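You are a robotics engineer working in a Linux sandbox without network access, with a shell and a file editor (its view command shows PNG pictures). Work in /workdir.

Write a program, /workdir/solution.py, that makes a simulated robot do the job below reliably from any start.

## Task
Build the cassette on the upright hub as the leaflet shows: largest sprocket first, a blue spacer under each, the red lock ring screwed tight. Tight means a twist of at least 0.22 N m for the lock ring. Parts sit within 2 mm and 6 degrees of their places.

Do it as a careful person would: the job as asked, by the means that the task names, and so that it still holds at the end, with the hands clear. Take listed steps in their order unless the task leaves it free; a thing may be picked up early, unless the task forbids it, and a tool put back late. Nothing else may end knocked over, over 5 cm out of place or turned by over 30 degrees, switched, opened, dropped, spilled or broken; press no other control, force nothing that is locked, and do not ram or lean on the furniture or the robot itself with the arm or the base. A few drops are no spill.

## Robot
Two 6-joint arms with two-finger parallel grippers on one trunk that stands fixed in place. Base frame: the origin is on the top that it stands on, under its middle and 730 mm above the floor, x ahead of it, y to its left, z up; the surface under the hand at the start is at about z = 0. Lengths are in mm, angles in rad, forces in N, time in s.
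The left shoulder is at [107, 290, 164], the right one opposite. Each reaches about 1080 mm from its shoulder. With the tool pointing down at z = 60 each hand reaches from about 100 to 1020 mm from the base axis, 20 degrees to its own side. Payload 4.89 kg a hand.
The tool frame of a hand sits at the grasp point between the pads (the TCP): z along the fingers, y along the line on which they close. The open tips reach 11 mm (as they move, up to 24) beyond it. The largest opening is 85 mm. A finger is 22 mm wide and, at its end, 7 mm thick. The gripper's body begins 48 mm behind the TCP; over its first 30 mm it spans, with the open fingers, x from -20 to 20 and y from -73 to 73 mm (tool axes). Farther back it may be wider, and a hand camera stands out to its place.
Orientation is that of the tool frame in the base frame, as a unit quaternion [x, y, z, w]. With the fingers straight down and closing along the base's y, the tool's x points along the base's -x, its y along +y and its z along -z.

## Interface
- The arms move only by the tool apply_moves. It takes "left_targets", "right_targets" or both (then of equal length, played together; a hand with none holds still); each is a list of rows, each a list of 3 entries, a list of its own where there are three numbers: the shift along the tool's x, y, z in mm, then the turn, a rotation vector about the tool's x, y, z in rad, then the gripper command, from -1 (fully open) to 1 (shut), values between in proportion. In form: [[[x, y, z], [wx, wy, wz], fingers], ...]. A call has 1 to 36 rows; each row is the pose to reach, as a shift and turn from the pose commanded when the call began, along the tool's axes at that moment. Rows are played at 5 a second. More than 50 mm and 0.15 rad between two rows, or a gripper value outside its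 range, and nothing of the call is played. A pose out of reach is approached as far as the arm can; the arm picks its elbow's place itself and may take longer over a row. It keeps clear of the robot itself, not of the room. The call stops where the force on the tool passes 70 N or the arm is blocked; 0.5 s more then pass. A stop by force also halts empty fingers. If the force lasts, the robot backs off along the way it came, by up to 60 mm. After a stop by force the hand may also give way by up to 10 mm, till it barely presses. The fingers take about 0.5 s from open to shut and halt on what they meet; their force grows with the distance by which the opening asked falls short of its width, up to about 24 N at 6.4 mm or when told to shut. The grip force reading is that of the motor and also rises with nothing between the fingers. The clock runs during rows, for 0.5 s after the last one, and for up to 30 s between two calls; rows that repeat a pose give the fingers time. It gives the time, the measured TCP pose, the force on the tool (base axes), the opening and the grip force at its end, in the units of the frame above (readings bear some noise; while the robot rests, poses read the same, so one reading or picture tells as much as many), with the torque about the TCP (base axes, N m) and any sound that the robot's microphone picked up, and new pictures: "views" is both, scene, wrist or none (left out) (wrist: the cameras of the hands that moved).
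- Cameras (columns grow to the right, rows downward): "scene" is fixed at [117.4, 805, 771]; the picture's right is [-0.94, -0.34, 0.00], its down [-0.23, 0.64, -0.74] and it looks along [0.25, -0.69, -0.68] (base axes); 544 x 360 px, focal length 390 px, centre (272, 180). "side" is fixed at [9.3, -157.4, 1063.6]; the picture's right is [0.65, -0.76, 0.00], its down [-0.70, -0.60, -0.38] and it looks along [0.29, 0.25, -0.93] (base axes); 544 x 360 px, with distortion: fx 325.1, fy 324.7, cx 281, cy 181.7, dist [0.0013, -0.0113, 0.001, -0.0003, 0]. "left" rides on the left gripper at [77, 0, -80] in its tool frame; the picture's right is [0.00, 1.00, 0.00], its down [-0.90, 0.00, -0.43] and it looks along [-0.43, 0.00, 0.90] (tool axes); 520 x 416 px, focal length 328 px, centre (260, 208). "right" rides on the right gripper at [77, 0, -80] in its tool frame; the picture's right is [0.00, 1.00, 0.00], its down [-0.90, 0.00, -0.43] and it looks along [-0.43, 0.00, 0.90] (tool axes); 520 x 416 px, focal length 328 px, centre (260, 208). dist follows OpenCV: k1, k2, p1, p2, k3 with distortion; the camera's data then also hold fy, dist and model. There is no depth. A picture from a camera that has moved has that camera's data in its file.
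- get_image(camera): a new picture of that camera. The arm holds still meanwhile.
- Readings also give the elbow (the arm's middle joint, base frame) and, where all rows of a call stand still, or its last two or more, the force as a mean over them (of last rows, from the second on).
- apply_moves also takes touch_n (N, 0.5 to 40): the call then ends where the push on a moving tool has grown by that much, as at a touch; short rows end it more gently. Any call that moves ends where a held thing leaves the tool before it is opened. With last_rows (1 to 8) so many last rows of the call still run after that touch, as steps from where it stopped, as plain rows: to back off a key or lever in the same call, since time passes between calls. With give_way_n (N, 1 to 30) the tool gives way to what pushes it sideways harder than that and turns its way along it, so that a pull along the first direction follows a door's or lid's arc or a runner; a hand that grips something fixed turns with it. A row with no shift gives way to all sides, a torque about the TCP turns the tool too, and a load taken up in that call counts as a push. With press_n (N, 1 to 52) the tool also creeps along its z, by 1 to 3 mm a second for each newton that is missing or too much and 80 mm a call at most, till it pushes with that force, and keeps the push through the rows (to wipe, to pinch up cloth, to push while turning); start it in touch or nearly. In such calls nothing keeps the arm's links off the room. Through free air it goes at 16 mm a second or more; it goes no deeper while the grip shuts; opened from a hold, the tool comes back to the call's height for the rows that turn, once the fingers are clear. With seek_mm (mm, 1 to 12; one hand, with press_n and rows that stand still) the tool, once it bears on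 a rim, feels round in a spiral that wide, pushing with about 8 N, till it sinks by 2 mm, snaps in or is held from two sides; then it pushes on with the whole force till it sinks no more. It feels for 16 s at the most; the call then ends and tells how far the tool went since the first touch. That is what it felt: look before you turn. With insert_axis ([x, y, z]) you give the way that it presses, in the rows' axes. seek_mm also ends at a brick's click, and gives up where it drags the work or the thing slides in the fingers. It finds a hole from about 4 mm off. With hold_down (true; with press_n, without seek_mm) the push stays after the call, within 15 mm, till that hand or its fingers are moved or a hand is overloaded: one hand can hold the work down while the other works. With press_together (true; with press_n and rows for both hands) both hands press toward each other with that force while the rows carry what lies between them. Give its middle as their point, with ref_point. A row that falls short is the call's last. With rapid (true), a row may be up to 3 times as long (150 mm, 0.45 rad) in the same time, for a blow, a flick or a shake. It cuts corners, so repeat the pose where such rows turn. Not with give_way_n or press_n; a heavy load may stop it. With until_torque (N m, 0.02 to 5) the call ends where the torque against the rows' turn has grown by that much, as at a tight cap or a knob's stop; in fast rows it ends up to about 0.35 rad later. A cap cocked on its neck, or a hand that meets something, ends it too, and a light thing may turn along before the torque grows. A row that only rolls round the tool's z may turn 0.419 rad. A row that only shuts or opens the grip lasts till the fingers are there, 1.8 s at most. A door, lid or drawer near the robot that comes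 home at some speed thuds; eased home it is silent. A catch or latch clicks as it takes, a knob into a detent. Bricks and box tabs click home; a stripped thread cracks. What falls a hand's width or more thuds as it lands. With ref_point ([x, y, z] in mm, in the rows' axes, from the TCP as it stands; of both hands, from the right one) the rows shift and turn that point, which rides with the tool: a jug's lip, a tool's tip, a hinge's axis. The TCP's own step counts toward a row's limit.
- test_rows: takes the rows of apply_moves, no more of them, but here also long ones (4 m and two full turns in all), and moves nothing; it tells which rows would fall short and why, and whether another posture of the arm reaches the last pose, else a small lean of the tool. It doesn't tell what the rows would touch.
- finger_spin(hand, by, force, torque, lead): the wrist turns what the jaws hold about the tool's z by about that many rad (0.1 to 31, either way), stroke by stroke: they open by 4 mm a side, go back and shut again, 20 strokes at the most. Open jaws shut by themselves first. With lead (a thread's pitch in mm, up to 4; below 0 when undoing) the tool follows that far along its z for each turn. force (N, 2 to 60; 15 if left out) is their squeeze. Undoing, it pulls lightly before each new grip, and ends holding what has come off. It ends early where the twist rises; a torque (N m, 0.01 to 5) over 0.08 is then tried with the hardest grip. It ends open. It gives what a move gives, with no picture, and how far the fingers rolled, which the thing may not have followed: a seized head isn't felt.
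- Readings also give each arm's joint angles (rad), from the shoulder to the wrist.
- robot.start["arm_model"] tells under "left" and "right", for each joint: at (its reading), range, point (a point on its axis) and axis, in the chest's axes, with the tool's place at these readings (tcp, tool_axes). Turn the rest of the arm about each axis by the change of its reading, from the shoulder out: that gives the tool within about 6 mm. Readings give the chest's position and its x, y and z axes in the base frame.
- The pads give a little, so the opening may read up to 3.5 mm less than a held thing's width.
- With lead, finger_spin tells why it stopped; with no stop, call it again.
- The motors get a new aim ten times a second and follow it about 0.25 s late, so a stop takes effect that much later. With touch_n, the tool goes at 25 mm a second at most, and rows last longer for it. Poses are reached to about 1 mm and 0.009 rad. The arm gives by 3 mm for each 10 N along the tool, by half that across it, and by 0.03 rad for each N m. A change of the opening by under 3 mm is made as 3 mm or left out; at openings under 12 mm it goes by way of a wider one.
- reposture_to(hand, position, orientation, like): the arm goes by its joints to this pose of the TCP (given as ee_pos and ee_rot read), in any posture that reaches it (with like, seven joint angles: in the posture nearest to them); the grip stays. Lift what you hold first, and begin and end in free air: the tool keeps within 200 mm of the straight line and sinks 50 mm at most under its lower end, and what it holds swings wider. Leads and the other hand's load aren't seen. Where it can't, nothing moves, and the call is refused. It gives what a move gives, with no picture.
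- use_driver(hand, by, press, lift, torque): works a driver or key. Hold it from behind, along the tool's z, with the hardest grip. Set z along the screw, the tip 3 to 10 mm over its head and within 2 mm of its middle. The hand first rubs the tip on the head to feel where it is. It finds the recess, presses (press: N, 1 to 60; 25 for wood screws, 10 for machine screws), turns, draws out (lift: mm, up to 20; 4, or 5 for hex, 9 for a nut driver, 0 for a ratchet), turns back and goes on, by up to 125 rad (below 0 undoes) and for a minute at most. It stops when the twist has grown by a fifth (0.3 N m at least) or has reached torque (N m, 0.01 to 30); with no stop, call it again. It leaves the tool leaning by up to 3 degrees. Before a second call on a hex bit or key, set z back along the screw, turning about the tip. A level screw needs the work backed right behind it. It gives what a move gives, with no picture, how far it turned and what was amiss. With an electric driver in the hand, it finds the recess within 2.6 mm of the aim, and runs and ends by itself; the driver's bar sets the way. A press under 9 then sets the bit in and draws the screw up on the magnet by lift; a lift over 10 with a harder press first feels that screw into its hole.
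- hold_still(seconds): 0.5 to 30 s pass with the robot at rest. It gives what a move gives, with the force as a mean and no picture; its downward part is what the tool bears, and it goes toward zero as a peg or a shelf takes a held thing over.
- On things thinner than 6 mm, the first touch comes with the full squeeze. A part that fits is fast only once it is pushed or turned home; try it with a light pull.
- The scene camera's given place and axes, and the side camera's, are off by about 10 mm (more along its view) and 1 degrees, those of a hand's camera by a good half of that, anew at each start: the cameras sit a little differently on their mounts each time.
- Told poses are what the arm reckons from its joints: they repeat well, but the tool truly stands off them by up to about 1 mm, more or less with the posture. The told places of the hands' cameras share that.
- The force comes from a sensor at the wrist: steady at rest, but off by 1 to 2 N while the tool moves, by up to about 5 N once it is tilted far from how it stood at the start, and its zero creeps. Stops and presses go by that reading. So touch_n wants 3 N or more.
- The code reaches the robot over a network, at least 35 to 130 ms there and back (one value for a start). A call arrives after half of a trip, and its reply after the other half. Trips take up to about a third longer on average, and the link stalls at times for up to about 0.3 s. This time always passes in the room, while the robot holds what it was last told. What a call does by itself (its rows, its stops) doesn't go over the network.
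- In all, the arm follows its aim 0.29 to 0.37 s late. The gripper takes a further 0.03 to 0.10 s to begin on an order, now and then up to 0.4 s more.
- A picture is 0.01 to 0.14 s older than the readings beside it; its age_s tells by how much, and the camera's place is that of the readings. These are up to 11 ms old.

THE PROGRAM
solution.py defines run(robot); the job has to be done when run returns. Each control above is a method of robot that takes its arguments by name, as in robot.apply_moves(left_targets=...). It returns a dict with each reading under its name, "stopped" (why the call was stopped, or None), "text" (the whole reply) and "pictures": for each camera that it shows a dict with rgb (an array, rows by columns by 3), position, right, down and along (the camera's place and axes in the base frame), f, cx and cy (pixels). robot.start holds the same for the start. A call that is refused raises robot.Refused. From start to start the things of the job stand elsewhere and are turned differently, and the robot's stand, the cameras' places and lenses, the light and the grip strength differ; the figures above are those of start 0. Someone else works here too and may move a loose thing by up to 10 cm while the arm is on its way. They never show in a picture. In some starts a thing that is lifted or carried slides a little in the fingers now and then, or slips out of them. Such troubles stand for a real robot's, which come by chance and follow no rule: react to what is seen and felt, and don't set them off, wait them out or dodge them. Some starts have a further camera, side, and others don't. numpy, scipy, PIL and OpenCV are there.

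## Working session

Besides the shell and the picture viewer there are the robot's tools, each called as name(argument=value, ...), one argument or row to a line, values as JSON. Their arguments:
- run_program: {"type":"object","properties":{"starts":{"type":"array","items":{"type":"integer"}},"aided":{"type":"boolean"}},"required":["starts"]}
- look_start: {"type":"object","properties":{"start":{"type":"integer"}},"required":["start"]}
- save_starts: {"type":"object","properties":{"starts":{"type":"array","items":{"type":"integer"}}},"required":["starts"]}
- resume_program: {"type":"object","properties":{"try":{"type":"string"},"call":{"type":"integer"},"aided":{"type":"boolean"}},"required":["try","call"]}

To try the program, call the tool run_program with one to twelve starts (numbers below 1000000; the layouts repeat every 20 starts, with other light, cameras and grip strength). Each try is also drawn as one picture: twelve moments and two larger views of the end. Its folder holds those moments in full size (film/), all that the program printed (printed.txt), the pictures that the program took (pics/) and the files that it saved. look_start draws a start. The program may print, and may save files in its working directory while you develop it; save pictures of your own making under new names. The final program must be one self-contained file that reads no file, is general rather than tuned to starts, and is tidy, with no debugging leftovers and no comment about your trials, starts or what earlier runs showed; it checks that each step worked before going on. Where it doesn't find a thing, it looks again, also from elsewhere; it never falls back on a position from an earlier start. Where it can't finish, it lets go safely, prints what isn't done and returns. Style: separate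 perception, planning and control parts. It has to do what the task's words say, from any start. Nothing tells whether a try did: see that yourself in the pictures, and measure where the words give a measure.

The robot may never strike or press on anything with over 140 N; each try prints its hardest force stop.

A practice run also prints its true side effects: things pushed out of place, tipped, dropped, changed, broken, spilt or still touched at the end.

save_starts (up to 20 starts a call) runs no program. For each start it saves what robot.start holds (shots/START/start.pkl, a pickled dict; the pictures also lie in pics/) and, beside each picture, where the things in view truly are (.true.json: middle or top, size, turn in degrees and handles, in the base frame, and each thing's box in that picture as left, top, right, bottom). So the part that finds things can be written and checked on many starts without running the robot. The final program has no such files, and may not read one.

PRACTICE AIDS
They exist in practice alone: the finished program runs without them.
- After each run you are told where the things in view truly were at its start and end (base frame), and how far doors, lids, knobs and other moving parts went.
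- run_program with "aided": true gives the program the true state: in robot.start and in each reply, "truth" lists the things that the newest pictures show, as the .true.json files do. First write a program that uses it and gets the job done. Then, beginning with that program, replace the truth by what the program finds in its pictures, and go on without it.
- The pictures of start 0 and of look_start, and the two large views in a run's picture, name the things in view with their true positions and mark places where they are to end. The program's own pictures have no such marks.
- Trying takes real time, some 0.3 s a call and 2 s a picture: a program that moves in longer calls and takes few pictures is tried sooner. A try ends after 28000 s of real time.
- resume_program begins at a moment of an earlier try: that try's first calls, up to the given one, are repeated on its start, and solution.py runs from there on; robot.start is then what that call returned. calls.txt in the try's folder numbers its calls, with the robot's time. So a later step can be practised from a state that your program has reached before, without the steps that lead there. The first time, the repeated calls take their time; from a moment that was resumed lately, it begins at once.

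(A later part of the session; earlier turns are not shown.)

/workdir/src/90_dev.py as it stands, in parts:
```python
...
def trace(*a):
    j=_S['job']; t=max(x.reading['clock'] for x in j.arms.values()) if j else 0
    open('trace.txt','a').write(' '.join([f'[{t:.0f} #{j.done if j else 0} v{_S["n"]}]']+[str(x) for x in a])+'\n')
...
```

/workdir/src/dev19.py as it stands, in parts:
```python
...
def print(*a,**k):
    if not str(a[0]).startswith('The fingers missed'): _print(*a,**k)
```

```bash
cd /workdir && cat > tmp/flat.py <<'E'
import re,glob,collections
D=collections.defaultdict(list)
for f in sorted(glob.glob('runs/0[34]*/trace.txt')):
    L=open(f).read().split('\n')
    for i,l in enumerate(L):
        m=re.search(r'pick (\d+)-tooth sprocket \[([-\d.]+), ([-\d.]+), ([-\d.]+)\] y([-\d.]+) t\[0.0, 0.0\] hand (-?\d+) ([-\d.]+)',l)
        if not m: continue
        n=int(m[1]); x,y,z,yaw,h,lean=map(float,m.groups()[1:])
        if not(z<16 or (z<28 and 285<x<385 and 20<y<170)) or lean>0.05: continue
        g=[re.search(r'grip ([\d.]+) bite',k) for k in L[i+1:i+6]]; g=[a for a in g if a]
        if not g: continue
        import numpy as np
        w=2*(12.7/2/np.sin(np.pi/n)+1.9)
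        D[n].append(((h-yaw+90)%180,float(g[0][1])-w>-1.2,f[5:8]))
for n in sorted(D):
    print(n,len(D[n]),'good',sorted((round(a),r) for a,ok,r in D[n] if ok)); print('    bad',sorted(set(round(a) for a,ok,r in D[n] if not ok)))
E
python tmp/flat.py; for s in 0 1 5; do echo; cut -c1-150 runs/047_start$s/sweep.txt | head -30; done
```

```text
11 21 good [(16, '043'), (17, '048'), (49, '048'), (123, '043')]
    bad [32, 65, 82, 90, 98, 114, 115, 131, 139, 147, 148, 156, 163, 164, 171, 180]
12 7 good [(105, '043')]
    bad [52, 68, 76, 90, 142, 180]
13 19 good [(42, '048'), (118, '048')]
    bad [55, 62, 69, 83, 97, 111, 124, 125, 131, 138, 152, 153, 166]
14 1 good [(77, '043')]
    bad []
15 5 good [(144, '043')]
    bad [108, 120, 132, 174]
17 2 good [(117, '044'), (169, '038')]
    bad []
18 87 good [(26, '044'), (86, '044'), (86, '044')]
    bad [0, 6, 7, 13, 20, 26, 27, 34, 47, 53, 54, 60, 66, 67, 73, 74, 80, 86, 87, 93, 94, 100, 106, 107, 113, 114, 120, 126, 127, 133, 140, 146, 147, 154, 160, 167, 173, 174, 180]

40.9 17 [224.  95.] False (55.1 f0 z12.0 F1.1) (49.0 f0 z11.9 F3.2) (43.2 f6 z13.0 F8.9)
43.4 17 [225.  97.] HELD (55.8 f0 z12.0 F-0.1) (49.0 f1 z11.9 F3.3) (49.0 f17 z12.1 F4.8) (49.0 f17 z20.4 F0.3)
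45.9 17 [226.  97.] False (55.1 f0 z12.0 F-0.1) (49.0 f0 z11.8 F2.3) (45.9 f2 z13.0 F8.2)
48.4 17 [225.  95.] HELD (54.7 f0 z11.8 F0.8) (49.3 f1 z11.7 F3.2) (49.0 f17 z12.0 F2.6) (49.0 f17 z20.9 F0.6)
50.9 17 [225.  95.] HELD (55.1 f0 z12.3 F0.3) (49.0 f1 z11.7 F2.0) (49.0 f18 z11.9 F2.7) (49.0 f17 z21.0 F-0.3)
53.4 17 [226.  96.] False (55.1 f0 z12.3 F0.4) (49.3 f1 z12.8 F4.4) (46.2 f1 z12.7 F5.3)
55.9 17 [227.  98.] HELD (55.8 f0 z12.0 F0.3) (49.0 f2 z11.8 F2.8) (49.0 f19 z12.1 F4.5) (49.0 f18 z20.6 F-0.8)
58.4 17 [227.  98.] False (55.1 f0 z11.8 F0.4) (49.0 f1 z11.7 F1.9) (41.5 f3 z12.9 F8.2)
60.9 17 [227.  97.] False (55.8 f0 z12.5 F-0.1) (49.0 f1 z11.7 F2.7) (43.5 f6 z13.4 F8.4)
63.4 17 [227.  96.] False (55.1 f0 z11.8 F0.3) (49.3 f0 z11.8 F3.3) (44.9 f0 z13.3 F2.1)
65.9 17 [227.  94.] False (55.8 f0 z11.9 F0.1) (49.0 f0 z11.9 F2.5) (44.9 f0 z13.5 F1.5)
68.4 17 [227.  96.] False (55.8 f0 z12.0 F-1.1) (49.3 f1 z11.7 F2.7) (45.2 f0 z13.4 F1.8)
70.9 16 [227.  94.] False (55.1 f0 z11.8 F0.8) (49.0 f1 z11.8 F2.3) (45.2 f0 z13.0 F0.6)
73.4 16 [227.  91.] False (55.1 f0 z11.9 F0.1) (49.0 f1 z11.8 F2.5) (44.5 f0 z13.3 F2.1)
75.9 15 [227.  89.] HELD (55.1 f0 z11.8 F1.7) (49.0 f1 z11.8 F3.2) (49.0 f16 z12.0 F7.7) (49.0 f16 z20.0 F-0.5)
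78.4 15 [228.  89.] HELD (55.8 f0 z11.7 F1.5) (49.0 f7 z11.8 F2.9) (49.0 f17 z11.9 F5.6) (49.0 f17 z20.1 F0.1)
80.9 15 [228.  89.] False (55.8 f0 z11.9 F-0.9) (49.0 f1 z11.7 F2.7) (43.5 f7 z13.2 F9.5)
83.4 15 [228.  92.] False (54.7 f0 z12.1 F0.1) (49.0 f1 z11.6 F1.8) (45.6 f1 z12.9 F4.9)
85.9 16 [228.  96.] False (55.1 f0 z12.6 F0.3) (48.3 f1 z11.7 F2.1) (45.9 f1 z13.3 F5.7)
88.4 16 [227.  96.] False (55.1 f0 z12.6 F-0.2) (49.0 f1 z11.9 F1.9) (44.9 f0 z13.1 F6.2)
90.9 16 [227.  96.] False (55.8 f0 z12.1 F-0.3) (49.0 f0 z11.6 F2.2) (44.5 f0 z13.3 F1.5)
93.4 16 [228.  96.] False (55.8 f0 z11.8 F0.5) (49.0 f1 z11.7 F2.4) (42.2 f3 z13.2 F9.4)
95.9 16 [227.  96.] False (55.1 f0 z12.4 F-0.3) (49.0 f1 z11.7 F1.6) (44.9 f0 z13.4 F1.6)
98.4 16 [229.  94.] False (55.8 f0 z11.9 F-0.3) (49.0 f1 z11.6 F2.4) (45.6 f0 z13.2 F2.0)
100.9 15 [230.  93.] False (55.1 f0 z12.1 F0.0) (49.0 f1 z11.9 F3.1) (46.2 f2 z12.9 F6.4)
103.4 14 [231.  91.] False (55.1 f0 z11.9 F0.1) (49.0 f1 z11.7 F2.8) (45.9 f1 z12.9 F6.1)

33.8 17 [223.  96.] False (75.2 f0 z14.1 F1.0) (68.4 f0 z12.2 F1.8) (65.2 f1 z13.0 F2.1)
36.2 17 [222.  94.] HELD (74.8 f0 z12.3 F0.7) (69.6 f1 z11.6 F2.9) (68.8 f17 z11.9 F4.3) (68.8 f17 z20.8 F0.6)
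38.8 17 [222.  94.] False (75.2 f0 z13.0 F0.6) (68.8 f1 z11.8 F2.7) (65.2 f0 z12.7 F2.3)
41.2 17 [226. 101.] False (75.2 f0 z12.8 F0.9) (69.2 f1 z11.4 F3.9) (64.8 f0 z12.5 F3.0)
43.8 17 [231. 107.] HELD (75.6 f0 z12.9 F0.9) (68.8 f0 z11.6 F2.9) (68.8 f15 z12.0 F4.5) (68.8 f15 z20.5 F0.6)
46.2 17 [231. 107.] False (75.2 f0 z12.8 F0.6) (68.8 f0 z11.6 F3.5) (64.4 f7 z12.9 F8.9)
48.7 17 [231. 106.] HELD (75.6 f0 z13.7 F0.4) (68.8 f0 z11.7 F1.1) (68.8 f16 z12.0 F2.8) (68.8 f16 z20.6 F0.2)
51.2 17 [231. 106.] HELD (75.6 f0 z13.2 F0.2) (68.8 f1 z11.5 F1.3) (68.8 f16 z11.9 F2.6) (68.8 f16 z21.2 F0.2)
53.8 17 [231. 107.] False (75.6 f0 z12.8 F0.7) (68.8 f1 z11.6 F3.2) (64.4 f8 z12.9 F7.6)
56.2 17 [232. 109.] HELD (75.2 f0 z13.0 F0.3) (69.2 f0 z11.5 F1.8) (68.8 f15 z12.0 F1.5) (68.8 f16 z20.5 F-0.1)
58.8 17 [232. 109.] HELD (75.2 f0 z13.2 F0.0) (68.8 f1 z11.6 F2.0) (68.8 f16 z11.9 F4.1) (68.8 f16 z21.1 F0.1)
61.2 17 [232. 110.] False (75.6 f0 z13.4 F0.5) (68.8 f1 z11.6 F1.4) (64.0 f6 z13.0 F8.1)
63.8 17 [232. 108.] False (75.6 f0 z13.7 F0.8) (68.8 f1 z11.7 F1.5) (64.4 f7 z12.9 F7.1)
66.2 17 [232. 106.] False (75.2 f0 z13.5 F0.5) (68.4 f1 z12.1 F2.6) (62.8 f4 z13.0 F10.1)
68.8 17 [232. 106.] False (75.6 f0 z13.2 F0.7) (68.8 f0 z11.9 F2.7) (64.8 f0 z12.8 F1.6)
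71.2 16 [232. 103.] False (76.0 f0 z13.2 F0.3) (69.2 f1 z11.7 F2.6) (65.6 f0 z13.2 F2.6)
73.8 15 [233. 102.] False (75.6 f0 z12.8 F0.0) (69.2 f1 z11.5 F3.1) (65.2 f1 z13.0 F3.1)
76.2 15 [233. 100.] HELD (75.2 f0 z11.8 F1.4) (68.8 f3 z11.5 F5.1) (68.8 f16 z11.8 F6.9) (68.8 f16 z19.7 F-0.2)
78.8 15 [233. 100.] False (75.6 f0 z12.0 F0.5) (69.2 f2 z11.9 F5.0) (65.2 f0 z12.6 F1.7)
81.2 15 [233. 104.] False (75.2 f0 z12.8 F0.4) (68.4 f1 z12.6 F0.9) (65.2 f0 z13.0 F1.3)
83.8 16 [233. 109.] False (75.2 f0 z12.6 F0.0) (68.8 f2 z11.7 F2.2) (64.0 f7 z12.6 F8.1)
86.2 17 [233. 112.] False (75.6 f0 z13.5 F0.1) (68.8 f0 z11.7 F1.6) (62.8 f5 z13.3 F10.4)
88.8 17 [233. 112.] False (75.2 f0 z13.6 F-0.3) (69.2 f0 z11.9 F1.2) (65.6 f2 z13.2 F7.7)
91.2 17 [233. 112.] False (75.6 f0 z13.6 F0.5) (68.8 f0 z11.7 F1.2) (65.2 f0 z13.0 F2.3)
93.8 17 [233. 114.] False (74.8 f0 z12.5 F0.2) (68.8 f0 z11.5 F3.0) (63.2 f4 z13.1 F10.6)
96.2 17 [233. 113.] False (75.6 f0 z13.8 F-0.1) (68.8 f0 z11.9 F1.5) (63.2 f4 z12.9 F8.7)

34.6 17 [226.  95.] False (64.1 f0 z12.7 F1.3) (57.1 f0 z12.5 F4.2) (53.3 f0 z13.6 F2.2)
37.1 17 [223.  91.] HELD (63.1 f0 z12.7 F0.8) (56.9 f2 z12.4 F5.4) (56.9 f17 z12.7 F6.5) (56.9 f16 z20.4 F-0.1)
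39.6 17 [223.  90.] False (63.6 f0 z12.7 F0.8) (55.7 f4 z13.4 F7.7) (51.1 f6 z13.4 F9.7)
42.1 17 [224.  93.] HELD (64.1 f0 z13.0 F0.3) (57.1 f1 z12.3 F3.4) (56.9 f17 z12.7 F5.7) (56.9 f16 z21.6 F-0.1)
44.6 17 [224.  92.] HELD (63.6 f0 z12.7 F0.7) (56.9 f7 z12.8 F4.4) (56.9 f16 z12.9 F3.2) (56.9 f16 z21.2 F-0.1)
47.1 17 [224.  92.] False (63.6 f0 z12.7 F-0.1) (56.9 f1 z12.6 F3.7) (51.1 f4 z13.9 F10.2)
49.6 17 [224.  91.] False (64.1 f0 z12.7 F0.7) (57.1 f1 z12.7 F4.0) (53.3 f0 z15.2 F-0.6)
52.1 18 [222.  86.] False (63.1 f0 z13.5 F0.1) (56.4 f0 z13.2 F3.3) (52.8 f1 z14.2 F4.2)
54.6 18 [222.  86.] False (63.6 f0 z12.7 F2.6) (57.1 f2 z12.4 F6.8) (50.4 f6 z14.0 F15.8)
57.1 18 [222.  87.] False (63.6 f0 z12.6 F0.5) (56.9 f1 z12.6 F4.3) (52.8 f0 z13.9 F1.8)
59.6 17 [221.  82.] False (63.6 f1 z12.7 F2.0) (57.1 f1 z12.5 F5.6) (53.5 f0 z13.6 F2.4)
62.1 17 [221.  78.] False (63.6 f1 z12.7 F2.3) (57.1 f2 z12.3 F7.2) (53.5 f0 z13.8 F2.2)
64.6 17 [220.  74.] False (63.1 f0 z12.8 F1.9) (56.9 f2 z12.7 F5.5) (52.3 f7 z13.9 F11.1)
67.1 17 [220.  72.] False (63.1 f0 z12.6 F1.1) (56.9 f1 z12.5 F3.7) (52.1 f4 z14.0 F11.2)
69.6 17 [220.  71.] False (63.6 f0 z12.6 F0.1) (56.9 f1 z12.3 F3.6) (53.3 f0 z14.0 F1.4)
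72.1 15 [220.  66.] False (63.1 f0 z12.8 F1.3) (56.9 f2 z12.5 F6.9) (53.5 f0 z13.8 F2.2)
74.6 14 [220.  62.] False (63.6 f0 z12.9 F2.0) (56.9 f0 z14.4 F1.4) (54.0 f2 z13.8 F4.7)
77.1 14 [220.  59.] HELD (63.1 f1 z12.8 F3.6) (57.1 f2 z12.5 F7.2) (56.9 f18 z12.9 F7.9) (56.9 f17 z20.0 F-0.2)
79.6 14 [221.  58.] False (63.1 f0 z12.5 F1.1) (56.9 f0 z12.6 F4.2) (53.3 f0 z13.5 F2.2)
82.1 14 [220.  64.] False (63.1 f0 z12.4 F1.3) (55.2 f5 z13.6 F7.8) (52.1 f8 z14.0 F11.0)
84.6 15 [220.  66.] False (63.1 f0 z12.6 F0.8) (56.9 f1 z12.7 F4.3) (53.5 f0 z13.6 F0.4)
87.1 15 [220.  71.] False (63.6 f0 z12.5 F0.7) (56.9 f1 z12.7 F4.1) (51.6 f4 z14.0 F10.7)
89.6 15 [220.  72.] False (63.1 f1 z12.3 F1.4) (55.2 f2 z13.1 F6.4) (53.5 f0 z14.2 F0.3)
92.1 15 [220.  72.] False (63.6 f0 z13.4 F-0.1) (56.9 f0 z12.7 F2.6) (51.6 f2 z14.2 F9.9)
94.6 15 [219.  72.] False (63.6 f0 z13.4 F0.0) (56.9 f0 z12.4 F2.8) (53.5 f2 z13.9 F8.1)
97.1 15 [220.  71.] False (62.9 f0 z13.3 F0.4) (57.1 f0 z12.5 F2.5) (53.3 f0 z14.0 F2.0)
```

```bash
cd /workdir && for r in 029 030 031 032 033 034; do for d in runs/${r}_*; do echo "== $d"; tail -22 $d/solution.py | grep -vE "^\s*$" | cut -c1-220 | tail -12; head -30 $d/printed.txt | cut -c1-190; break; done; done 2>&1 | head -170
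```

```text
== runs/029_start5
        tool=pose@holds[0]; arm.move(tool.shifted(UP*24))
        pose=see_lying([v0,arm.look()],part,pose); seen=pose.p[2]; pose=pose.at_height(13.8); tool=(pose@holds[0]).shifted(UP*dz)
        arm.ask_opening(w+6); arm.move(tool.shifted(UP*8),stride=4); arm.try_move(tool,stride=4); log=[st()]
        for o in steps:
            if arm.opening<w-3: break
            arm.ask_opening(o); arm.follow([arm.aim]*(4 if press else 2),**({'press_n':press} if press else {})); log.append(st()); arm.look()
        ok=arm.holds(part)
        if not ok: arm.set_opening(arm.opening+8)
        arm.try_move(tool.shifted(UP*15),stride=3); up=arm.opening
        print(name,ps(pose),'seen',round(seen,1),'OK' if arm.holds(part) else 'MISS',up,log)
        if arm.holds(part): arm.look(); arm.try_move(tool.shifted(UP*.5),stride=4)
        arm.set_opening(w+10); arm.try_move(tool.shifted(UP*30))
slow +.3 [265.0, -91.7, 13.8] y17.0 t[0.0, 0.0] seen 13.7 MISS 7.9 [(66.5, 0.0, 13.6, [-0.1, 0.0, 0.1]), (63.6, 0.0, 12.7, [-0.1, 0.0, 0.4]), (60.7, 0.2, 12.3, [0.0, -0.2, 1.2]), (0.0, 20.2,
slow -.5 [256.7, -89.9, 13.8] y17.0 t[0.0, 0.0] seen 13.0 MISS 7.9 [(67.9, 2.8, 15.7, [-1.1, -0.6, 7.0]), (64.8, 1.9, 14.7, [-1.0, -0.2, 6.1]), (60.5, 1.8, 13.5, [-0.9, -0.7, 6.3]), (0.0, 19
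fast -.5 [254.6, -84.2, 13.8] y12.0 t[0.0, 0.0] seen 13.4 MISS 7.9 [(66.7, 0.1, 13.2, [0.0, 0.1, 0.0]), (0.0, 19.6, 13.7, [-2.6, 0.3, 20.6])]
press4 [264.3, -87.2, 13.8] y10.9 t[0.0, 0.0] seen 13.2 MISS 7.9 [(67.2, 0.3, 13.3, [-0.5, 0.3, 0.4]), (63.1, 0.3, 13.4, [-0.1, 0.3, 1.1]), (60.5, 1.4, 12.6, [-0.6, -0.4, 3.2]), (0.0, 7.7, 1
press10 [287.3, -100.7, 13.8] y8.1 t[0.0, 0.0] seen 13.1 MISS 7.9 [(71.3, 8.7, 20.3, [1.2, -9.5, 15.5]), (0.0, 20.7, 11.7, [-2.1, -2.0, 9.6])]
slow -2 [287.7, -102.4, 13.8] y9.4 t[0.0, 0.0] seen 13.3 MISS 7.9 [(66.7, 0.7, 12.4, [-0.1, -0.4, 1.8]), (64.3, 1.6, 12.4, [-1.5, -1.1, 4.9]), (59.3, 2.8, 13.1, [-1.5, -1.3, 9.0]), (0.0, 20.
== runs/030_start5
        yaw=wrap(pose.yaw+np.pi/2+phase*2*np.pi/14,2*np.pi/14)
        tool=hand_at([*pose.p[:2],12.2+dz+tip_reach(width-1)],yaw); arm.move(tool.shifted(UP*24))
        pose=see_lying([v0,arm.look()],part,pose).at_height(13.8); tool=hand_at([*pose.p[:2],12.2+dz+tip_reach(width-1)],yaw)
        arm.ask_opening(width+5); arm.move(tool.shifted(UP*8),stride=4); arm.try_move(tool,stride=4); log=[st()]
        arm.set_opening(width+3.3-sq); log.append(st()); arm.set_opening(width-sq); log.append(st()); arm.look()
        done=arm.try_move(tool.shifted(UP*3.2),tool.shifted(UP*12),stride=2); log.append(st())
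        v=arm.look(); up=fit_part([v],part,[pose.shifted(arm.pose.p-tool.p)],(2,2,1),.1).share(); dn=fit_part([v],part,[pose],(2,2,1),.1).share()
        print(name,sq,ps(pose),'LIFTED' if up>dn and done else 'no',done,round(up,2),round(dn,2),log)
        arm.try_move(tool.shifted(UP*1),stride=4)
        arm.set_opening(w+10); arm.try_move(tool.shifted(UP*30))
TRIALS=[('gap',0,60.9,0,1.5),('gap',0,60.9,0,2.5),('gap',0,60.9,0,4),('tooth',.5,62.9,0,1.5),('tooth',.5,62.9,0,2.5),('tooth',.5,62.9,0,4),('tooth',.5,62.9,0,7)]
def run(robot): trials(prep(robot))
[227.9, 95.4, 13.6] y17.1 t[0.0, 0.0]
gap 1.5 [227.5, 95.4, 13.8] y17.1 t[0.0, 0.0] no False 0.4 1.0 [(65.5, 0.0, 13.8, 0.4), (62.4, 0.1, 13.0, 0.3), (60.7, 7.0, 12.8, 0.1), (59.3, 0.0, 15.1, -0.3)]
gap 2.5 [227.2, 95.0, 13.8] y15.3 t[0.0, 0.0] LIFTED True 1.0 0.13 [(65.5, 0.1, 13.4, 0.2), (61.7, 0.0, 12.5, 0.5), (60.7, 17.0, 12.7, 3.0), (60.7, 16.8, 23.9, -0.7)]
gap 4 [227.4, 94.9, 13.8] y15.5 t[0.0, 0.0] LIFTED True 1.0 0.17 [(66.5, 0.0, 14.0, 0.3), (60.7, 1.4, 12.6, 0.6), (60.7, 16.3, 12.9, 2.6), (60.7, 16.5, 23.8, -0.9)]
tooth 1.5 [228.0, 94.9, 13.8] y15.4 t[0.0, 0.0] no True 0.2 1.0 [(68.4, 0.1, 14.4, 0.2), (64.3, 0.1, 13.1, 0.1), (61.7, 0.5, 12.8, 1.3), (61.2, 0.1, 23.5, -0.5)]
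tooth 2.5 [227.6, 94.8, 13.8] y15.6 t[0.0, 0.0] no True 0.17 1.0 [(67.7, 0.1, 13.7, 0.1), (63.6, 0.2, 12.7, 1.0), (60.7, 1.1, 12.8, 2.1), (60.5, 0.0, 23.6, -0.3)]
tooth 4 [227.6, 94.7, 13.8] y15.6 t[0.0, 0.0] no False 0.28 0.98 [(67.7, 0.0, 13.9, 0.0), (62.4, 0.2, 12.7, 1.4), (58.1, 5.2, 14.2, 8.2), (59.5, 0.0, 18.5, -0.4)]
tooth 7 [227.6, 93.6, 13.8] y15.8 t[0.0, 0.0] no True 0.19 0.26 [(67.7, 0.0, 14.3, -0.1), (60.5, 7.5, 14.1, 13.7), (55.7, 2.6, 13.7, 6.5), (54.7, 0.0, 21.4, -0.4)]
== runs/031_start5
        tool=hand_at([*pose.p[:2],12.2+dz+tip_reach(width-1)],yaw); arm.move(tool.shifted(UP*24))
        pose=see_lying([v0,arm.look()],part,pose).at_height(13.8); tool=hand_at([*pose.p[:2],12.2+dz+tip_reach(width-1)],yaw)
        arm.ask_opening(width+5); arm.move(tool.shifted(UP*8),stride=4); arm.try_move(tool,stride=4); log=[st()]
        arm.set_opening(width-sq); log.append(st())
        done=arm.try_move(tool.shifted(UP*3.2),tool.shifted(UP*12),stride=2); log.append(st())
        v=arm.look(); up=fit_part([v],part,[pose.shifted(arm.pose.p-tool.p)],(2,2,1),.1).share(); dn=fit_part([v],part,[pose],(2,2,1),.1).share()
        print(phase,sq,dz,np.round(pose.p[:2]),'LIFTED' if up>dn and done else 'no',log[1:])
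        arm.try_move(tool.shifted(UP*1),stride=4)
        arm.set_opening(w+10); arm.try_move(tool.shifted(UP*30))
TRIALS=[('',a,60.9,0,3) for a in range(50,111,4)]
def run(robot):
    job=restore(robot); trials(job)
50 3 0 [228.  96.] LIFTED [(60.7, 17.3, 12.9, 2.9), (60.7, 16.8, 24.2, -0.5)]
54 3 0 [228.  95.] no [(58.3, 1.4, 13.6, 5.3), (57.6, 0.1, 23.2, -0.5)]
58 3 0 [228.  97.] LIFTED [(60.7, 16.7, 12.8, 2.8), (60.7, 17.3, 23.9, -1.0)]
62 3 0 [228.  97.] no [(58.1, 0.1, 14.4, -0.5), (58.1, 0.0, 24.2, 0.1)]
66 3 0 [227.  94.] no [(58.3, 0.5, 14.1, 4.2), (58.3, 0.0, 24.5, -0.4)]
70 3 0 [227.  94.] no [(58.8, 1.7, 14.0, 3.3), (58.3, 0.0, 23.9, -0.5)]
74 3 0 [227.  94.] no [(58.1, 1.8, 14.3, 4.2), (57.6, 0.0, 23.8, -0.4)]
78 3 0 [227.  94.] no [(59.5, 15.3, 13.6, 3.0), (57.6, 0.0, 14.3, 0.1)]
82 3 0 [227.  99.] no [(58.3, 1.2, 14.1, 5.3), (58.1, 0.1, 24.1, -0.9)]
86 3 0 [227. 102.] no [(58.8, 1.0, 14.1, 4.6), (58.3, 0.0, 23.7, -0.4)]
90 3 0 [228. 100.] LIFTED [(60.7, 17.4, 12.8, 0.4), (60.7, 17.2, 24.0, -0.9)]
94 3 0 [228. 100.] no [(58.3, 0.1, 14.2, 5.4), (58.3, 0.0, 23.4, -0.8)]
98 3 0 [227. 102.] no [(55.7, 5.2, 14.1, 6.7), (58.1, 0.0, 18.0, -0.2)]
102 3 0 [227. 104.] no [(58.1, 0.1, 14.3, 5.0), (57.6, 0.0, 23.8, -0.5)]
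106 3 0 [227. 104.] no [(58.1, 0.6, 14.0, 5.3), (57.6, 0.0, 24.0, -0.5)]
110 3 0 [227. 104.] no [(58.3, 0.8, 13.9, 5.7), (58.1, 0.0, 23.9, -0.5)]
== runs/032_start5
        tool=hand_at([*pose.p[:2],12.2+dz+tip_reach(width-1)],yaw); arm.move(tool.shifted(UP*24))
        pose=see_lying([v0,arm.look()],part,pose).at_height(13.8); tool=hand_at([*pose.p[:2],12.2+dz+tip_reach(width-1)],yaw)
        arm.ask_opening(width+3.2); arm.move(tool.shifted(UP*8),stride=4); arm.try_move(tool,stride=4); log=[st()]
        arm.set_opening(width-0.3); log.append(st()); arm.set_opening(width-sq); log.append(st())
        done=arm.try_move(tool.shifted(UP*3.2),tool.shifted(UP*12),stride=2); log.append(st())
        v=arm.look(); up=fit_part([v],part,[pose.shifted(arm.pose.p-tool.p)],(2,2,1),.1).share(); dn=fit_part([v],part,[pose],(2,2,1),.1).share()
        print(phase,sq,dz,np.round(pose.p[:2]),'LIFTED' if up>dn and done else 'no',log[:3])
        arm.try_move(tool.shifted(UP*1),stride=4)
        arm.set_opening(w+10); arm.try_move(tool.shifted(UP*30))
TRIALS=[('',a,60.9,(0,-.7,-1.4)[k%3],3.6) for k,a in enumerate(range(50,121,4))]
def run(robot):
    job=restore(robot); trials(job)
50 3.6 0 [228.  96.] LIFTED [(64.3, 0.0, 13.0, 0.0), (60.7, 1.0, 12.5, 1.3), (60.7, 14.8, 12.9, 4.1)]
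54 3.6 -0.7 [227.  95.] no [(64.3, 0.0, 12.6, 1.4), (60.7, 1.5, 12.5, 2.1), (56.9, 5.7, 13.8, 8.6)]
58 3.6 -1.4 [228.  97.] LIFTED [(63.6, 0.1, 12.5, 2.6), (60.7, 6.9, 12.7, 5.0), (60.7, 16.3, 12.8, 6.3)]
62 3.6 0 [228.  97.] no [(64.3, 0.0, 13.0, 0.4), (60.7, 0.6, 12.5, 2.4), (56.9, 6.4, 14.2, 8.2)]
66 3.6 -0.7 [228.  95.] no [(64.1, 0.1, 12.8, 0.8), (61.2, 0.7, 12.6, 2.2), (55.9, 3.1, 14.0, 9.0)]
70 3.6 -1.4 [228.  95.] no [(64.1, 0.5, 12.8, 2.7), (61.2, 1.8, 12.5, 4.9), (57.6, 0.3, 13.9, 2.1)]
74 3.6 0 [228.  87.] no [(64.3, 0.0, 13.3, -0.2), (60.7, 0.6, 12.7, 2.0), (54.0, 3.4, 14.2, 9.1)]
78 3.6 -0.7 [228.  85.] LIFTED [(64.1, 0.0, 12.8, 0.3), (61.2, 0.3, 12.4, 1.6), (60.7, 16.4, 12.7, 3.8)]
82 3.6 -1.4 [228.  85.] no [(64.3, 0.0, 12.5, 1.0), (60.7, 1.8, 12.5, 4.6), (57.1, 6.5, 13.6, 9.4)]
86 3.6 0 [228.  88.] no [(63.6, 0.0, 13.4, 0.1), (60.7, 0.1, 12.8, 0.3), (57.6, 2.2, 13.9, 6.9)]
90 3.6 -0.7 [228.  87.] LIFTED [(64.1, 0.1, 12.7, 1.6), (60.7, 1.7, 12.6, 2.4), (60.7, 16.4, 12.9, 3.1)]
94 3.6 -1.4 [228.  87.] no [(64.3, 0.2, 12.7, 1.3), (59.5, 3.9, 12.8, 5.8), (59.3, 5.0, 13.5, 5.9)]
98 3.6 0 [228.  91.] no [(64.1, 0.0, 13.2, 0.2), (60.5, 0.4, 13.0, 2.1), (55.9, 4.6, 14.0, 7.3)]
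102 3.6 -0.7 [228.  93.] no [(64.1, 0.2, 13.0, 0.7), (61.2, 0.4, 12.8, 2.0), (57.1, 0.1, 14.0, 3.8)]
106 3.6 -1.4 [228.  93.] no [(64.3, 0.6, 12.8, 1.6), (60.7, 2.2, 12.7, 5.3), (55.9, 3.3, 14.3, 9.6)]
110 3.6 0 [228.  93.] no [(64.1, 0.1, 13.6, 0.0), (60.5, 0.6, 13.3, 2.2), (54.5, 2.4, 14.2, 8.0)]
114 3.6 -0.7 [228.  93.] no [(63.6, 0.0, 13.1, 0.1), (60.7, 0.3, 12.7, 1.3), (57.1, 1.3, 14.0, 6.1)]
118 3.6 -1.4 [228.  93.] no [(64.1, 0.1, 12.7, 0.7), (61.2, 0.2, 12.5, 2.1), (57.1, 0.1, 13.8, 2.0)]
== runs/033_start5
        tool=hand_at([*pose.p[:2],12.2+dz+tip_reach(width-1)],yaw); arm.move(tool.shifted(UP*24))
        pose=see_lying([v0,arm.look()],part,pose).at_height(13.8); tool=hand_at([*pose.p[:2],12.2+dz+tip_reach(width-1)],yaw)
        arm.ask_opening(width+3.2); arm.move(tool.shifted(UP*8),stride=4); arm.try_move(tool,stride=4); log=[st()]
        arm.set_opening(width-0.3); log.append(st()); arm.set_opening(width-sq); log.append(st())
        tool=tool.shifted(-UP*dz); done=arm.try_move(tool.shifted(UP*3.2),tool.shifted(UP*12),stride=2); log.append(st())
        v=arm.look(); up=fit_part([v],part,[pose.shifted(arm.pose.p-tool.p)],(2,2,1),.1).share(); dn=fit_part([v],part,[pose],(2,2,1),.1).share()
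        print(phase,sq,dz,np.round(pose.p[:2]),'LIFTED' if up>dn and done else 'no',*log[:3])
        arm.try_move(tool.shifted(UP*1),stride=4)
        arm.set_opening(w+10); arm.try_move(tool.shifted(UP*30))
TRIALS=[('',a,60.9,dz,3.6) for dz in (-1.4,-3.5,-6) for a in (70,58,102,90,77,64)]
def run(robot):
    job=restore(robot); trials(job)
70 3.6 -1.4 [228.  96.] no (64.3 f0 z12.5 F2.8 roll-0.13 T-0.03) (59.5 f4 z13.4 F8.1 roll-0.37 T0.26) (55.9 f7 z14.1 F11.1 roll-0.24 T0.33)
58 3.6 -1.4 [228.  92.] LIFTED (64.3 f0 z12.7 F1.5 roll0.05 T0.07) (60.7 f1 z12.8 F5.0 roll-0.09 T0.09) (60.7 f17 z13.1 F5.6 roll-0.09 T0.02)
102 3.6 -1.4 [228.  92.] no (64.3 f1 z12.6 F1.8 roll-0.03 T0.09) (60.7 f2 z12.7 F3.4 roll-0.15 T0.08) (55.9 f3 z14.3 F9.3 roll-0.18 T0.09)
90 3.6 -1.4 [228.  92.] LIFTED (64.1 f1 z12.7 F3.5 roll0.00 T0.16) (60.7 f6 z12.7 F5.1 roll-0.14 T0.02) (60.7 f16 z12.9 F6.0 roll-0.14 T0.00)
77 3.6 -1.4 [228.  93.] LIFTED (64.3 f0 z12.4 F2.5 roll-0.12 T-0.09) (60.7 f6 z12.6 F5.5 roll-0.12 T0.05) (60.7 f18 z12.8 F5.4 roll-0.13 T0.07)
64 3.6 -1.4 [228.  92.] no (64.8 f0 z12.7 F3.0 roll0.12 T0.09) (59.5 f4 z13.3 F8.0 roll-0.36 T0.25) (55.9 f8 z13.9 F10.4 roll0.01 T0.29)
70 3.6 -3.5 [228.  90.] no (60.7 f5 z12.5 F10.9 roll0.00 T0.10) (60.5 f4 z12.6 F9.8 roll-0.12 T0.11) (57.6 f1 z13.5 F4.3 roll-1.22 T0.12)
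58 3.6 -3.5 [228.  88.] LIFTED (64.8 f1 z12.6 F5.0 roll-0.23 T0.02) (60.7 f1 z12.6 F1.0 roll-0.10 T-0.02) (60.7 f16 z12.9 F-0.2 roll-0.10 T-0.01)
102 3.6 -3.5 [228.  87.] no (64.8 f1 z12.7 F7.1 roll-0.12 T0.14) (60.5 f5 z12.7 F11.0 roll-0.12 T0.07) (56.4 f6 z14.2 F15.8 roll-0.06 T0.16)
90 3.6 -3.5 [228.  88.] LIFTED (64.3 f1 z12.6 F7.5 roll-0.12 T0.16) (60.7 f6 z12.5 F10.3 roll-0.14 T0.05) (60.7 f17 z12.7 F8.9 roll-0.14 T0.06)
77 3.6 -3.5 [228.  87.] LIFTED (64.8 f2 z12.6 F6.7 roll-0.12 T0.12) (60.7 f4 z12.6 F8.1 roll-0.13 T0.08) (60.7 f15 z12.8 F8.9 roll-0.13 T0.05)
64 3.6 -3.5 [228.  87.] no (64.8 f1 z12.5 F5.5 roll0.00 T0.14) (59.5 f5 z12.9 F10.2 roll-0.48 T0.29) (57.6 f1 z13.6 F6.0 roll-0.73 T0.19)
70 3.6 -6 [227.  85.] no (67.7 f4 z12.6 F13.2 roll-0.36 T0.28) (60.5 f8 z12.5 F16.9 roll-0.12 T0.20) (57.6 f1 z13.6 F3.7 roll-0.37 T0.17)
58 3.6 -6 [227.  83.] LIFTED (66.7 f5 z12.5 F14.1 roll-0.10 T0.15) (60.7 f9 z12.6 F1.6 roll0.02 T0.02) (60.7 f17 z12.8 F0.2 roll0.02 T-0.02)
102 3.6 -6 [227.  82.] no (63.1 f7 z12.4 F15.0 roll-0.15 T0.11) (59.5 f7 z12.6 F18.2 roll-0.15 T0.11) (58.3 f1 z13.4 F6.0 roll-0.89 T0.23)
90 3.6 -6 [228.  80.] LIFTED (62.4 f9 z12.7 F18.3 roll-0.14 T0.34) (60.7 f11 z12.7 F1.4 roll-0.15 T0.01) (60.7 f17 z12.8 F0.4 roll-0.15 T-0.01)
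77 3.6 -6 [228.  80.] LIFTED (63.6 f6 z12.5 F13.1 roll-0.12 T0.21) (60.7 f14 z12.6 F16.2 roll-0.00 T0.13) (60.7 f16 z12.7 F18.2 roll-0.13 T0.08)
64 3.6 -6 [228.  79.] no (64.8 f3 z12.6 F12.0 roll-0.24 T0.18) (58.8 f4 z13.8 F4.5 roll-0.36 T0.13) (57.1 f0 z14.2 F2.0 roll-0.36 T0.03)
== runs/034_start5
        tool=hand_at([*pose.p[:2],12.2+dz+tip_reach(width-1)],yaw); arm.move(tool.shifted(UP*24))
        pose=see_lying([v0,arm.look()],part,pose).at_height(13.8); ox,lean=name; tool=hand_at([*pose.p[:2],12.2+dz+11*abs(lean)],yaw,lean).nudged([ox,0,-tip_reach(width-1),0,0,0])
        arm.ask_opening(width+3.2); arm.move(tool.shifted(UP*8),stride=4); arm.try_move(tool,stride=4); log=[st()]
        arm.set_opening(width-0.3); log.append(st()); arm.set_opening(width-sq); log.append(st())
        tool=tool.shifted(-UP*dz); done=arm.try_move(tool.shifted(UP*3.2),tool.shifted(UP*12),stride=2); log.append(st())
        v=arm.look(); up=fit_part([v],part,[pose.shifted(arm.pose.p-tool.p)],(2,2,1),.1).share(); dn=fit_part([v],part,[pose],(2,2,1),.1).share()
        print(name,phase,np.round(pose.p[:2]),round(np.degrees(pose.yaw)),'LIFTED' if up>dn and done else 'no',*log[1:3])
        arm.try_move(tool.shifted(UP*1),stride=4)
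        arm.set_opening(w+10); arm.try_move(tool.shifted(UP*30))
TRIALS=[(v,a,60.9,-1.4,3.6) for v in ((5,0),(-5,0),(8,0),(-8,0),(0,.03),(0,-.03)) for a in (70,102,64)]
def run(robot):
    job=restore(robot); trials(job)
(5, 0) 70 [228.  96.] 17 no (59.5 f3 z12.6 F6.2 roll-0.25 T0.13) (56.4 f8 z13.9 F9.8 roll-0.49 T0.26)
(5, 0) 102 [227.  92.] 17 no (60.7 f2 z12.6 F5.0 roll-0.12 T0.13) (55.7 f4 z14.2 F11.1 roll-0.18 T0.08)
(5, 0) 64 [228.  92.] 17 no (60.7 f1 z12.6 F5.1 roll-0.11 T0.05) (57.1 f7 z14.1 F9.8 roll-0.35 T0.28)
(-5, 0) 70 [227.  91.] 17 no (61.2 f1 z12.5 F4.7 roll-0.12 T0.10) (57.6 f0 z14.3 F-0.2 roll-0.37 T0.01)
(-5, 0) 102 [228.  85.] 16 no (58.1 f2 z14.0 F9.3 roll-0.44 T0.24) (58.1 f2 z14.0 F9.2 roll-0.44 T0.25)
(-5, 0) 64 [228.  85.] 16 no (61.2 f2 z12.6 F5.1 roll0.01 T0.21) (57.1 f0 z14.2 F2.4 roll-0.50 T0.10)
(8, 0) 70 [227.  77.] 17 no (61.2 f2 z12.7 F5.6 roll0.00 T0.26) (55.7 f5 z14.0 F12.6 roll-0.23 T0.23)
(8, 0) 102 [227.  76.] 16 no (59.3 f3 z13.8 F10.9 roll0.06 T0.25) (54.7 f2 z14.2 F3.6 roll-0.26 T0.03)
(8, 0) 64 [227.  76.] 16 no (60.0 f4 z12.7 F8.6 roll-0.22 T0.14) (57.6 f2 z13.6 F4.4 roll-1.09 T0.18)
(-8, 0) 70 [227.  74.] 16 no (59.3 f3 z13.3 F6.1 roll-0.37 T0.16) (55.7 f6 z13.8 F9.4 roll-0.24 T0.29)
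(-8, 0) 102 [227.  71.] 15 no (60.7 f1 z12.9 F5.8 roll-0.18 T0.22) (55.2 f4 z14.1 F10.8 roll-0.09 T0.15)
(-8, 0) 64 [227.  70.] 15 no (60.7 f2 z12.5 F4.8 roll-0.13 T0.06) (56.9 f7 z13.9 F8.6 roll-0.36 T0.25)
(0, 0.03) 70 [226.  68.] 15 no (59.5 f3 z12.9 F6.2 roll-0.32 T0.25) (55.9 f7 z13.7 F8.9 roll-0.55 T0.28)
(0, 0.03) 102 [225.  64.] 15 no (57.1 f3 z14.1 F8.2 roll-0.25 T0.13) (57.1 f3 z14.1 F8.3 roll-0.25 T0.11)
(0, 0.03) 64 [225.  64.] 15 no (61.2 f2 z12.7 F5.2 roll-0.06 T0.08) (57.6 f0 z14.1 F1.8 roll-0.53 T0.05)
(0, -0.03) 70 [222.  60.] 21 no (59.3 f5 z13.7 F9.1 roll0.11 T0.32) (57.6 f0 z14.5 F0.1 roll-0.26 T-0.03)
(0, -0.03) 102 [222.  58.] 20 no (61.2 f1 z12.9 F4.7 roll0.12 T0.10) (54.7 f4 z14.4 F12.3 roll-0.18 T0.07)
(0, -0.03) 64 [223.  58.] 20 no (61.2 f1 z12.7 F5.1 roll-0.17 T0.02) (57.1 f0 z13.9 F1.9 roll-0.78 T0.08)
```

```bash
cd /workdir; tail -22 runs/048_start0/trace.txt | cut -c1-170; echo; grep -B8 -A3 TROUBLE runs/048_start1/trace.txt | cut -c1-170;  echo; grep -B6 -A3 "not where" runs/048_start3/trace.txt | cut -c1-170; echo;  grep -A22 "LAID (335" runs/048_start7/trace.txt | cut -c1-170
```

```text
[574 #15 v43] stop right [233.7, 99.3, 31.6] y-8.4 t[-0.2, 0.1] [-0.7 -0.5  0.9] stopped in row 6 (right hand): the force on the tool changed by as much as was asked; the
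[576 #15 v43] grip 49.0 bite 1.3 [-0.8 -1.2  4.4] [ 0.1  0.4 -3.2]
[589 #15 v43] stop right [335.3, 42.2, 56.0] y80.1 t[0.3, -0.7] [ 0.  -0.8  2. ] stopped in row 25 (right hand): the force on the tool changed by as much as was asked; th
[594 #15 v43] LAID (335, 42, 24) [([336.0, 44.0, 27.0], -26.0, 0)]
[603 #15 v45] pick 11-tooth sprocket [335.7, 43.9, 26.5] y-25.8 t[0.0, 0.0] hand 81 0.22
[606 #15 v45] stop right [335.4, 40.0, 47.5] y80.7 t[-2.0, -12.1] [0.2 0.2 1.5] stopped in row 7 (right hand): the force on the tool changed by as much as was asked; the 
[608 #15 v45] grip 43.5 bite 0.9 [-0.6 -1.5  7.5] [-1.3 -0.4 -7.3]
[624 #15 v45] stop right [335.8, 43.5, 56.5] y74.5 t[-0.5, -0.4] [-0.8 -0.3  1.3] stopped in row 9 (right hand): the force on the tool changed by as much as was asked; th
[624 #15 v45] press [335.7, 43.9, 26.5] y-25.8 t[0.0, 0.0] to [365.7, -8.1, 26.5] y2.8 t[0.0, 0.0] hand 74 0.0 6.6 [-0.8 -0.3  1.3]
[628 #15 v45] slid [-0.2 -0.2  5.2] [0.2 0.2 0. ]
[630 #15 v45] expect [365.3, -8.4, 26.5] y2.7 t[0.0, 0.0]
[634 #15 v46] TROUBLE the 11-tooth sprocket is not where it was
[645 #15 v49] survey right False 11[336  44  25] 12[ 315 -250   25]
[661 #15 v51] pick 11-tooth sprocket [336.3, 44.1, 26.6] y-25.8 t[0.0, 0.0] hand 72 0.22
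[663 #15 v51] stop right [334.6, 40.5, 47.7] y72.2 t[-3.3, -11.6] [-0.4  0.   1.8] stopped in row 8 (right hand): the force on the tool changed by as much as was asked; t
[666 #15 v51] stop right [334.9, 40.0, 51.0] y72.2 t[-3.2, -11.5] [0.2 0.6 0.9] stopped in row 1 (right hand): the held thing left the tool; the commanded pose is now the
[666 #15 v51] grip 44.5 bite 1.0 [0.2 0.6 0.9] [-1.4  0.1 -7.9]
[681 #15 v51] stop right [336.7, 44.8, 56.2] y94.1 t[-0.4, -0.6] [ 0.6 -0.2  0.8] stopped in row 9 (right hand): the force on the tool changed by as much as was asked; th
[681 #15 v51] press [336.3, 44.1, 26.6] y-25.8 t[0.0, 0.0] to [363.8, -3.5, 26.6] y2.8 t[0.0, 0.0] hand 94 0.0 6.2 [ 0.6 -0.2  0.8]
[684 #15 v51] slid [-0.5 -0.5  4.9] [-0.8  0.8 -0.3]
[687 #15 v51] expect [363.2, -4.2, 26.6] y2.6 t[0.0, 0.0]
[692 #15 v52] TROUBLE the 11-tooth sprocket is not where it was

[826 #11 v57] pick 13-tooth sprocket [241.2, 119.2, 12.4] y61.8 t[0.0, 0.0] hand 34 0.0
[829 #11 v57] stop right [241.1, 119.5, 29.4] y33.8 t[0.1, 0.0] [ 0.2 -0.5  0.9] stopped in row 7 (right hand): the force on the tool changed by as much as was asked; the
[832 #11 v57] stop right [241.8, 119.7, 33.0] y33.8 t[-0.5, 0.4] [ 0.2 -0.3  1.4] stopped in row 2 (right hand): the held thing left the tool; the commanded pose is now t
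[832 #11 v57] grip 53.2 bite 1.1 [ 0.2 -0.3  1.4] [-0.7  0.1 -5.4]
[848 #11 v57] stop right [241.4, 119.6, 36.5] y-18.1 t[0.0, 0.1] [0.1 0.2 0.3] stopped in row 9 (right hand): the force on the tool changed by as much as was asked; the c
[848 #11 v57] press [241.2, 119.2, 12.4] y61.8 t[0.0, 0.0] to [236.2, 127.9, 12.4] y90.5 t[0.0, 0.0] hand -18 0.0 0.7 [0.1 0.2 0.3]
[850 #11 v57] slid [ 0.1 -1.2  0.7] [-0.2 -1.1  5. ]
[853 #11 v57] expect [236.4, 126.8, 12.4] y90.1 t[0.0, 0.0]
[908 #11 v62] TROUBLE the 13-tooth sprocket is not where it was
[919 #11 v65] survey right False 12[ 314 -250   25] 11[314 -40  25] 14[ 416 -145   25]
[939 #11 v68] survey left False lo[354 382  22] sp[314 415  27] sp[314 325  27] sp[220 235  27] sp[315 235  27] 13[243 121  12] sp[219 325  27] sp[219 415  27] sp[410 235
[959 #11 v70] pick 13-tooth sprocket [243.3, 122.0, 13.1] y70.5 t[0.0, 0.0] hand 22 0.0

[995 #1 v70] stop right [218.5, 80.9, 30.5] y-4.5 t[0.1, 0.2] [ 0.2 -0.3 -0.7] stopped in row 2 (right hand): the held thing left the tool; the commanded pose is now the 
[995 #1 v70] grip 72.9 bite -0.8 [ 0.2 -0.3 -0.7] [-0.2  0.5 -7.9]
[1010 #1 v70] stop right [218.8, 80.3, 37.1] y-7.6 t[0.1, 0.1] [-0.3 -0.4  1.3] stopped in row 10 (right hand): the force on the tool changed by as much as was asked; the
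[1010 #1 v70] press [218.3, 80.4, 13.1] y92.2 t[0.0, 0.0] to [218.3, 80.4, 13.1] y120.8 t[0.0, 0.0] hand -8 0.0 0.6 [-0.3 -0.4  1.3]
[1012 #1 v70] slid [-0.9  0.   0.5] [-1.6  0.7  5.1]
[1015 #1 v70] expect [217.4, 80.5, 13.1] y120.4 t[0.0, 0.0]
[1066 #1 v75] TROUBLE the 18-tooth sprocket is not where it was

[244 #0 v25] LAID (335, 42, 24) []
[258 #0 v27] pick spacer [333.3, 42.2, 29.2] y-123.8 t[0.0, 0.0] hand 60 0.22
[260 #0 v27] stop right [331.0, 38.6, 49.5] y59.9 t[-6.3, -10.9] [-0.5 -0.7  1.5] stopped in row 7 (right hand): the force on the tool changed by as much as was asked; th
[264 #0 v27] stop right [331.2, 38.7, 51.3] y60.0 t[-6.5, -10.8] [-0.3 -0.3  2.3] stopped in row 2 (right hand): the held thing left the tool; the commanded pose is now t
[264 #0 v27] grip 38.0 bite 3.3 [-0.3 -0.3  2.3] [-1.1  0.  -4.6]
[279 #0 v27] stop right [332.7, 42.1, 52.4] y56.3 t[-0.3, -0.2] [-0.5 -0.2  1.1] stopped in row 10 (right hand): the force on the tool changed by as much as was asked; th
[279 #0 v27] press [333.3, 42.2, 29.2] y-123.8 t[0.0, 0.0] to [305.8, -5.4, 29.2] y-95.1 t[0.0, 0.0] hand 56 0.0 -0.2 [-0.5 -0.2  1.1]
[282 #0 v27] slid [-0.1  0.4 -1.9] [ 0.1  0.3 -0.2]
[285 #0 v27] expect [305.6, -5.0, 29.2] y-95.2 t[0.0, 0.0]
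[305 #0 v29] pick spacer [314.7, 10.1, 24.4] y0.0 t[0.2, -26.9] hand 90 0.49
[310 #0 v29] grip 40.3 bite 3.3 [-0.8 -5.1  4.3] [-0.7 -0.3 -1.5]
[330 #0 v29] LAID (415, 95, 12) []
[349 #0 v31] pick spacer [417.2, 95.1, 14.2] y-146.7 t[0.0, 0.0] hand 52 0.0
[352 #0 v31] stop left [416.3, 95.1, 41.1] y52.6 t[-0.0, -0.3] [-0.8  0.1  0.7] stopped in row 7 (left hand): the force on the tool changed by as much as was asked; the c
[354 #0 v31] grip 37.2 bite -4.5 [-0.1 -0.6 -1. ] [ 0.6  0.7 -9.2]
[372 #0 v31] stop left [420.4, 94.7, 40.7] y-6.8 t[29.8, -3.4] [ 1.  -1.9  0. ] stopped in row 11 (left hand): the force on the tool changed by as much as was asked; the 
[372 #0 v31] press [417.2, 95.1, 14.2] y-146.7 t[0.0, 0.0] to [442.2, 95.1, 14.2] y-118.0 t[0.0, 0.0] hand -7 0.55 0.8 [ 1.  -1.9  0. ]
[374 #0 v31] slid [-1.3  0.4  0.4] [-0.7 -3.3  4.3]
[377 #0 v31] expect [440.7, 95.5, 14.2] y-118.1 t[0.0, 0.0]
[391 #0 v33] pick spacer [429.3, 93.1, 14.5] y-118.1 t[0.0, 0.0] hand 45 0.0
[393 #0 v33] stop left [429.0, 93.4, 33.5] y44.8 t[-0.0, 0.1] [0.4 0.2 0.6] stopped in row 6 (left hand): the force on the tool changed by as much as was asked; the comma
[396 #0 v33] grip 40.3 bite 2.5 [-1.  -0.4  2.5] [ 0.1  0.3 -2.2]
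[414 #0 v33] LAID (264, -92, 12) []
```

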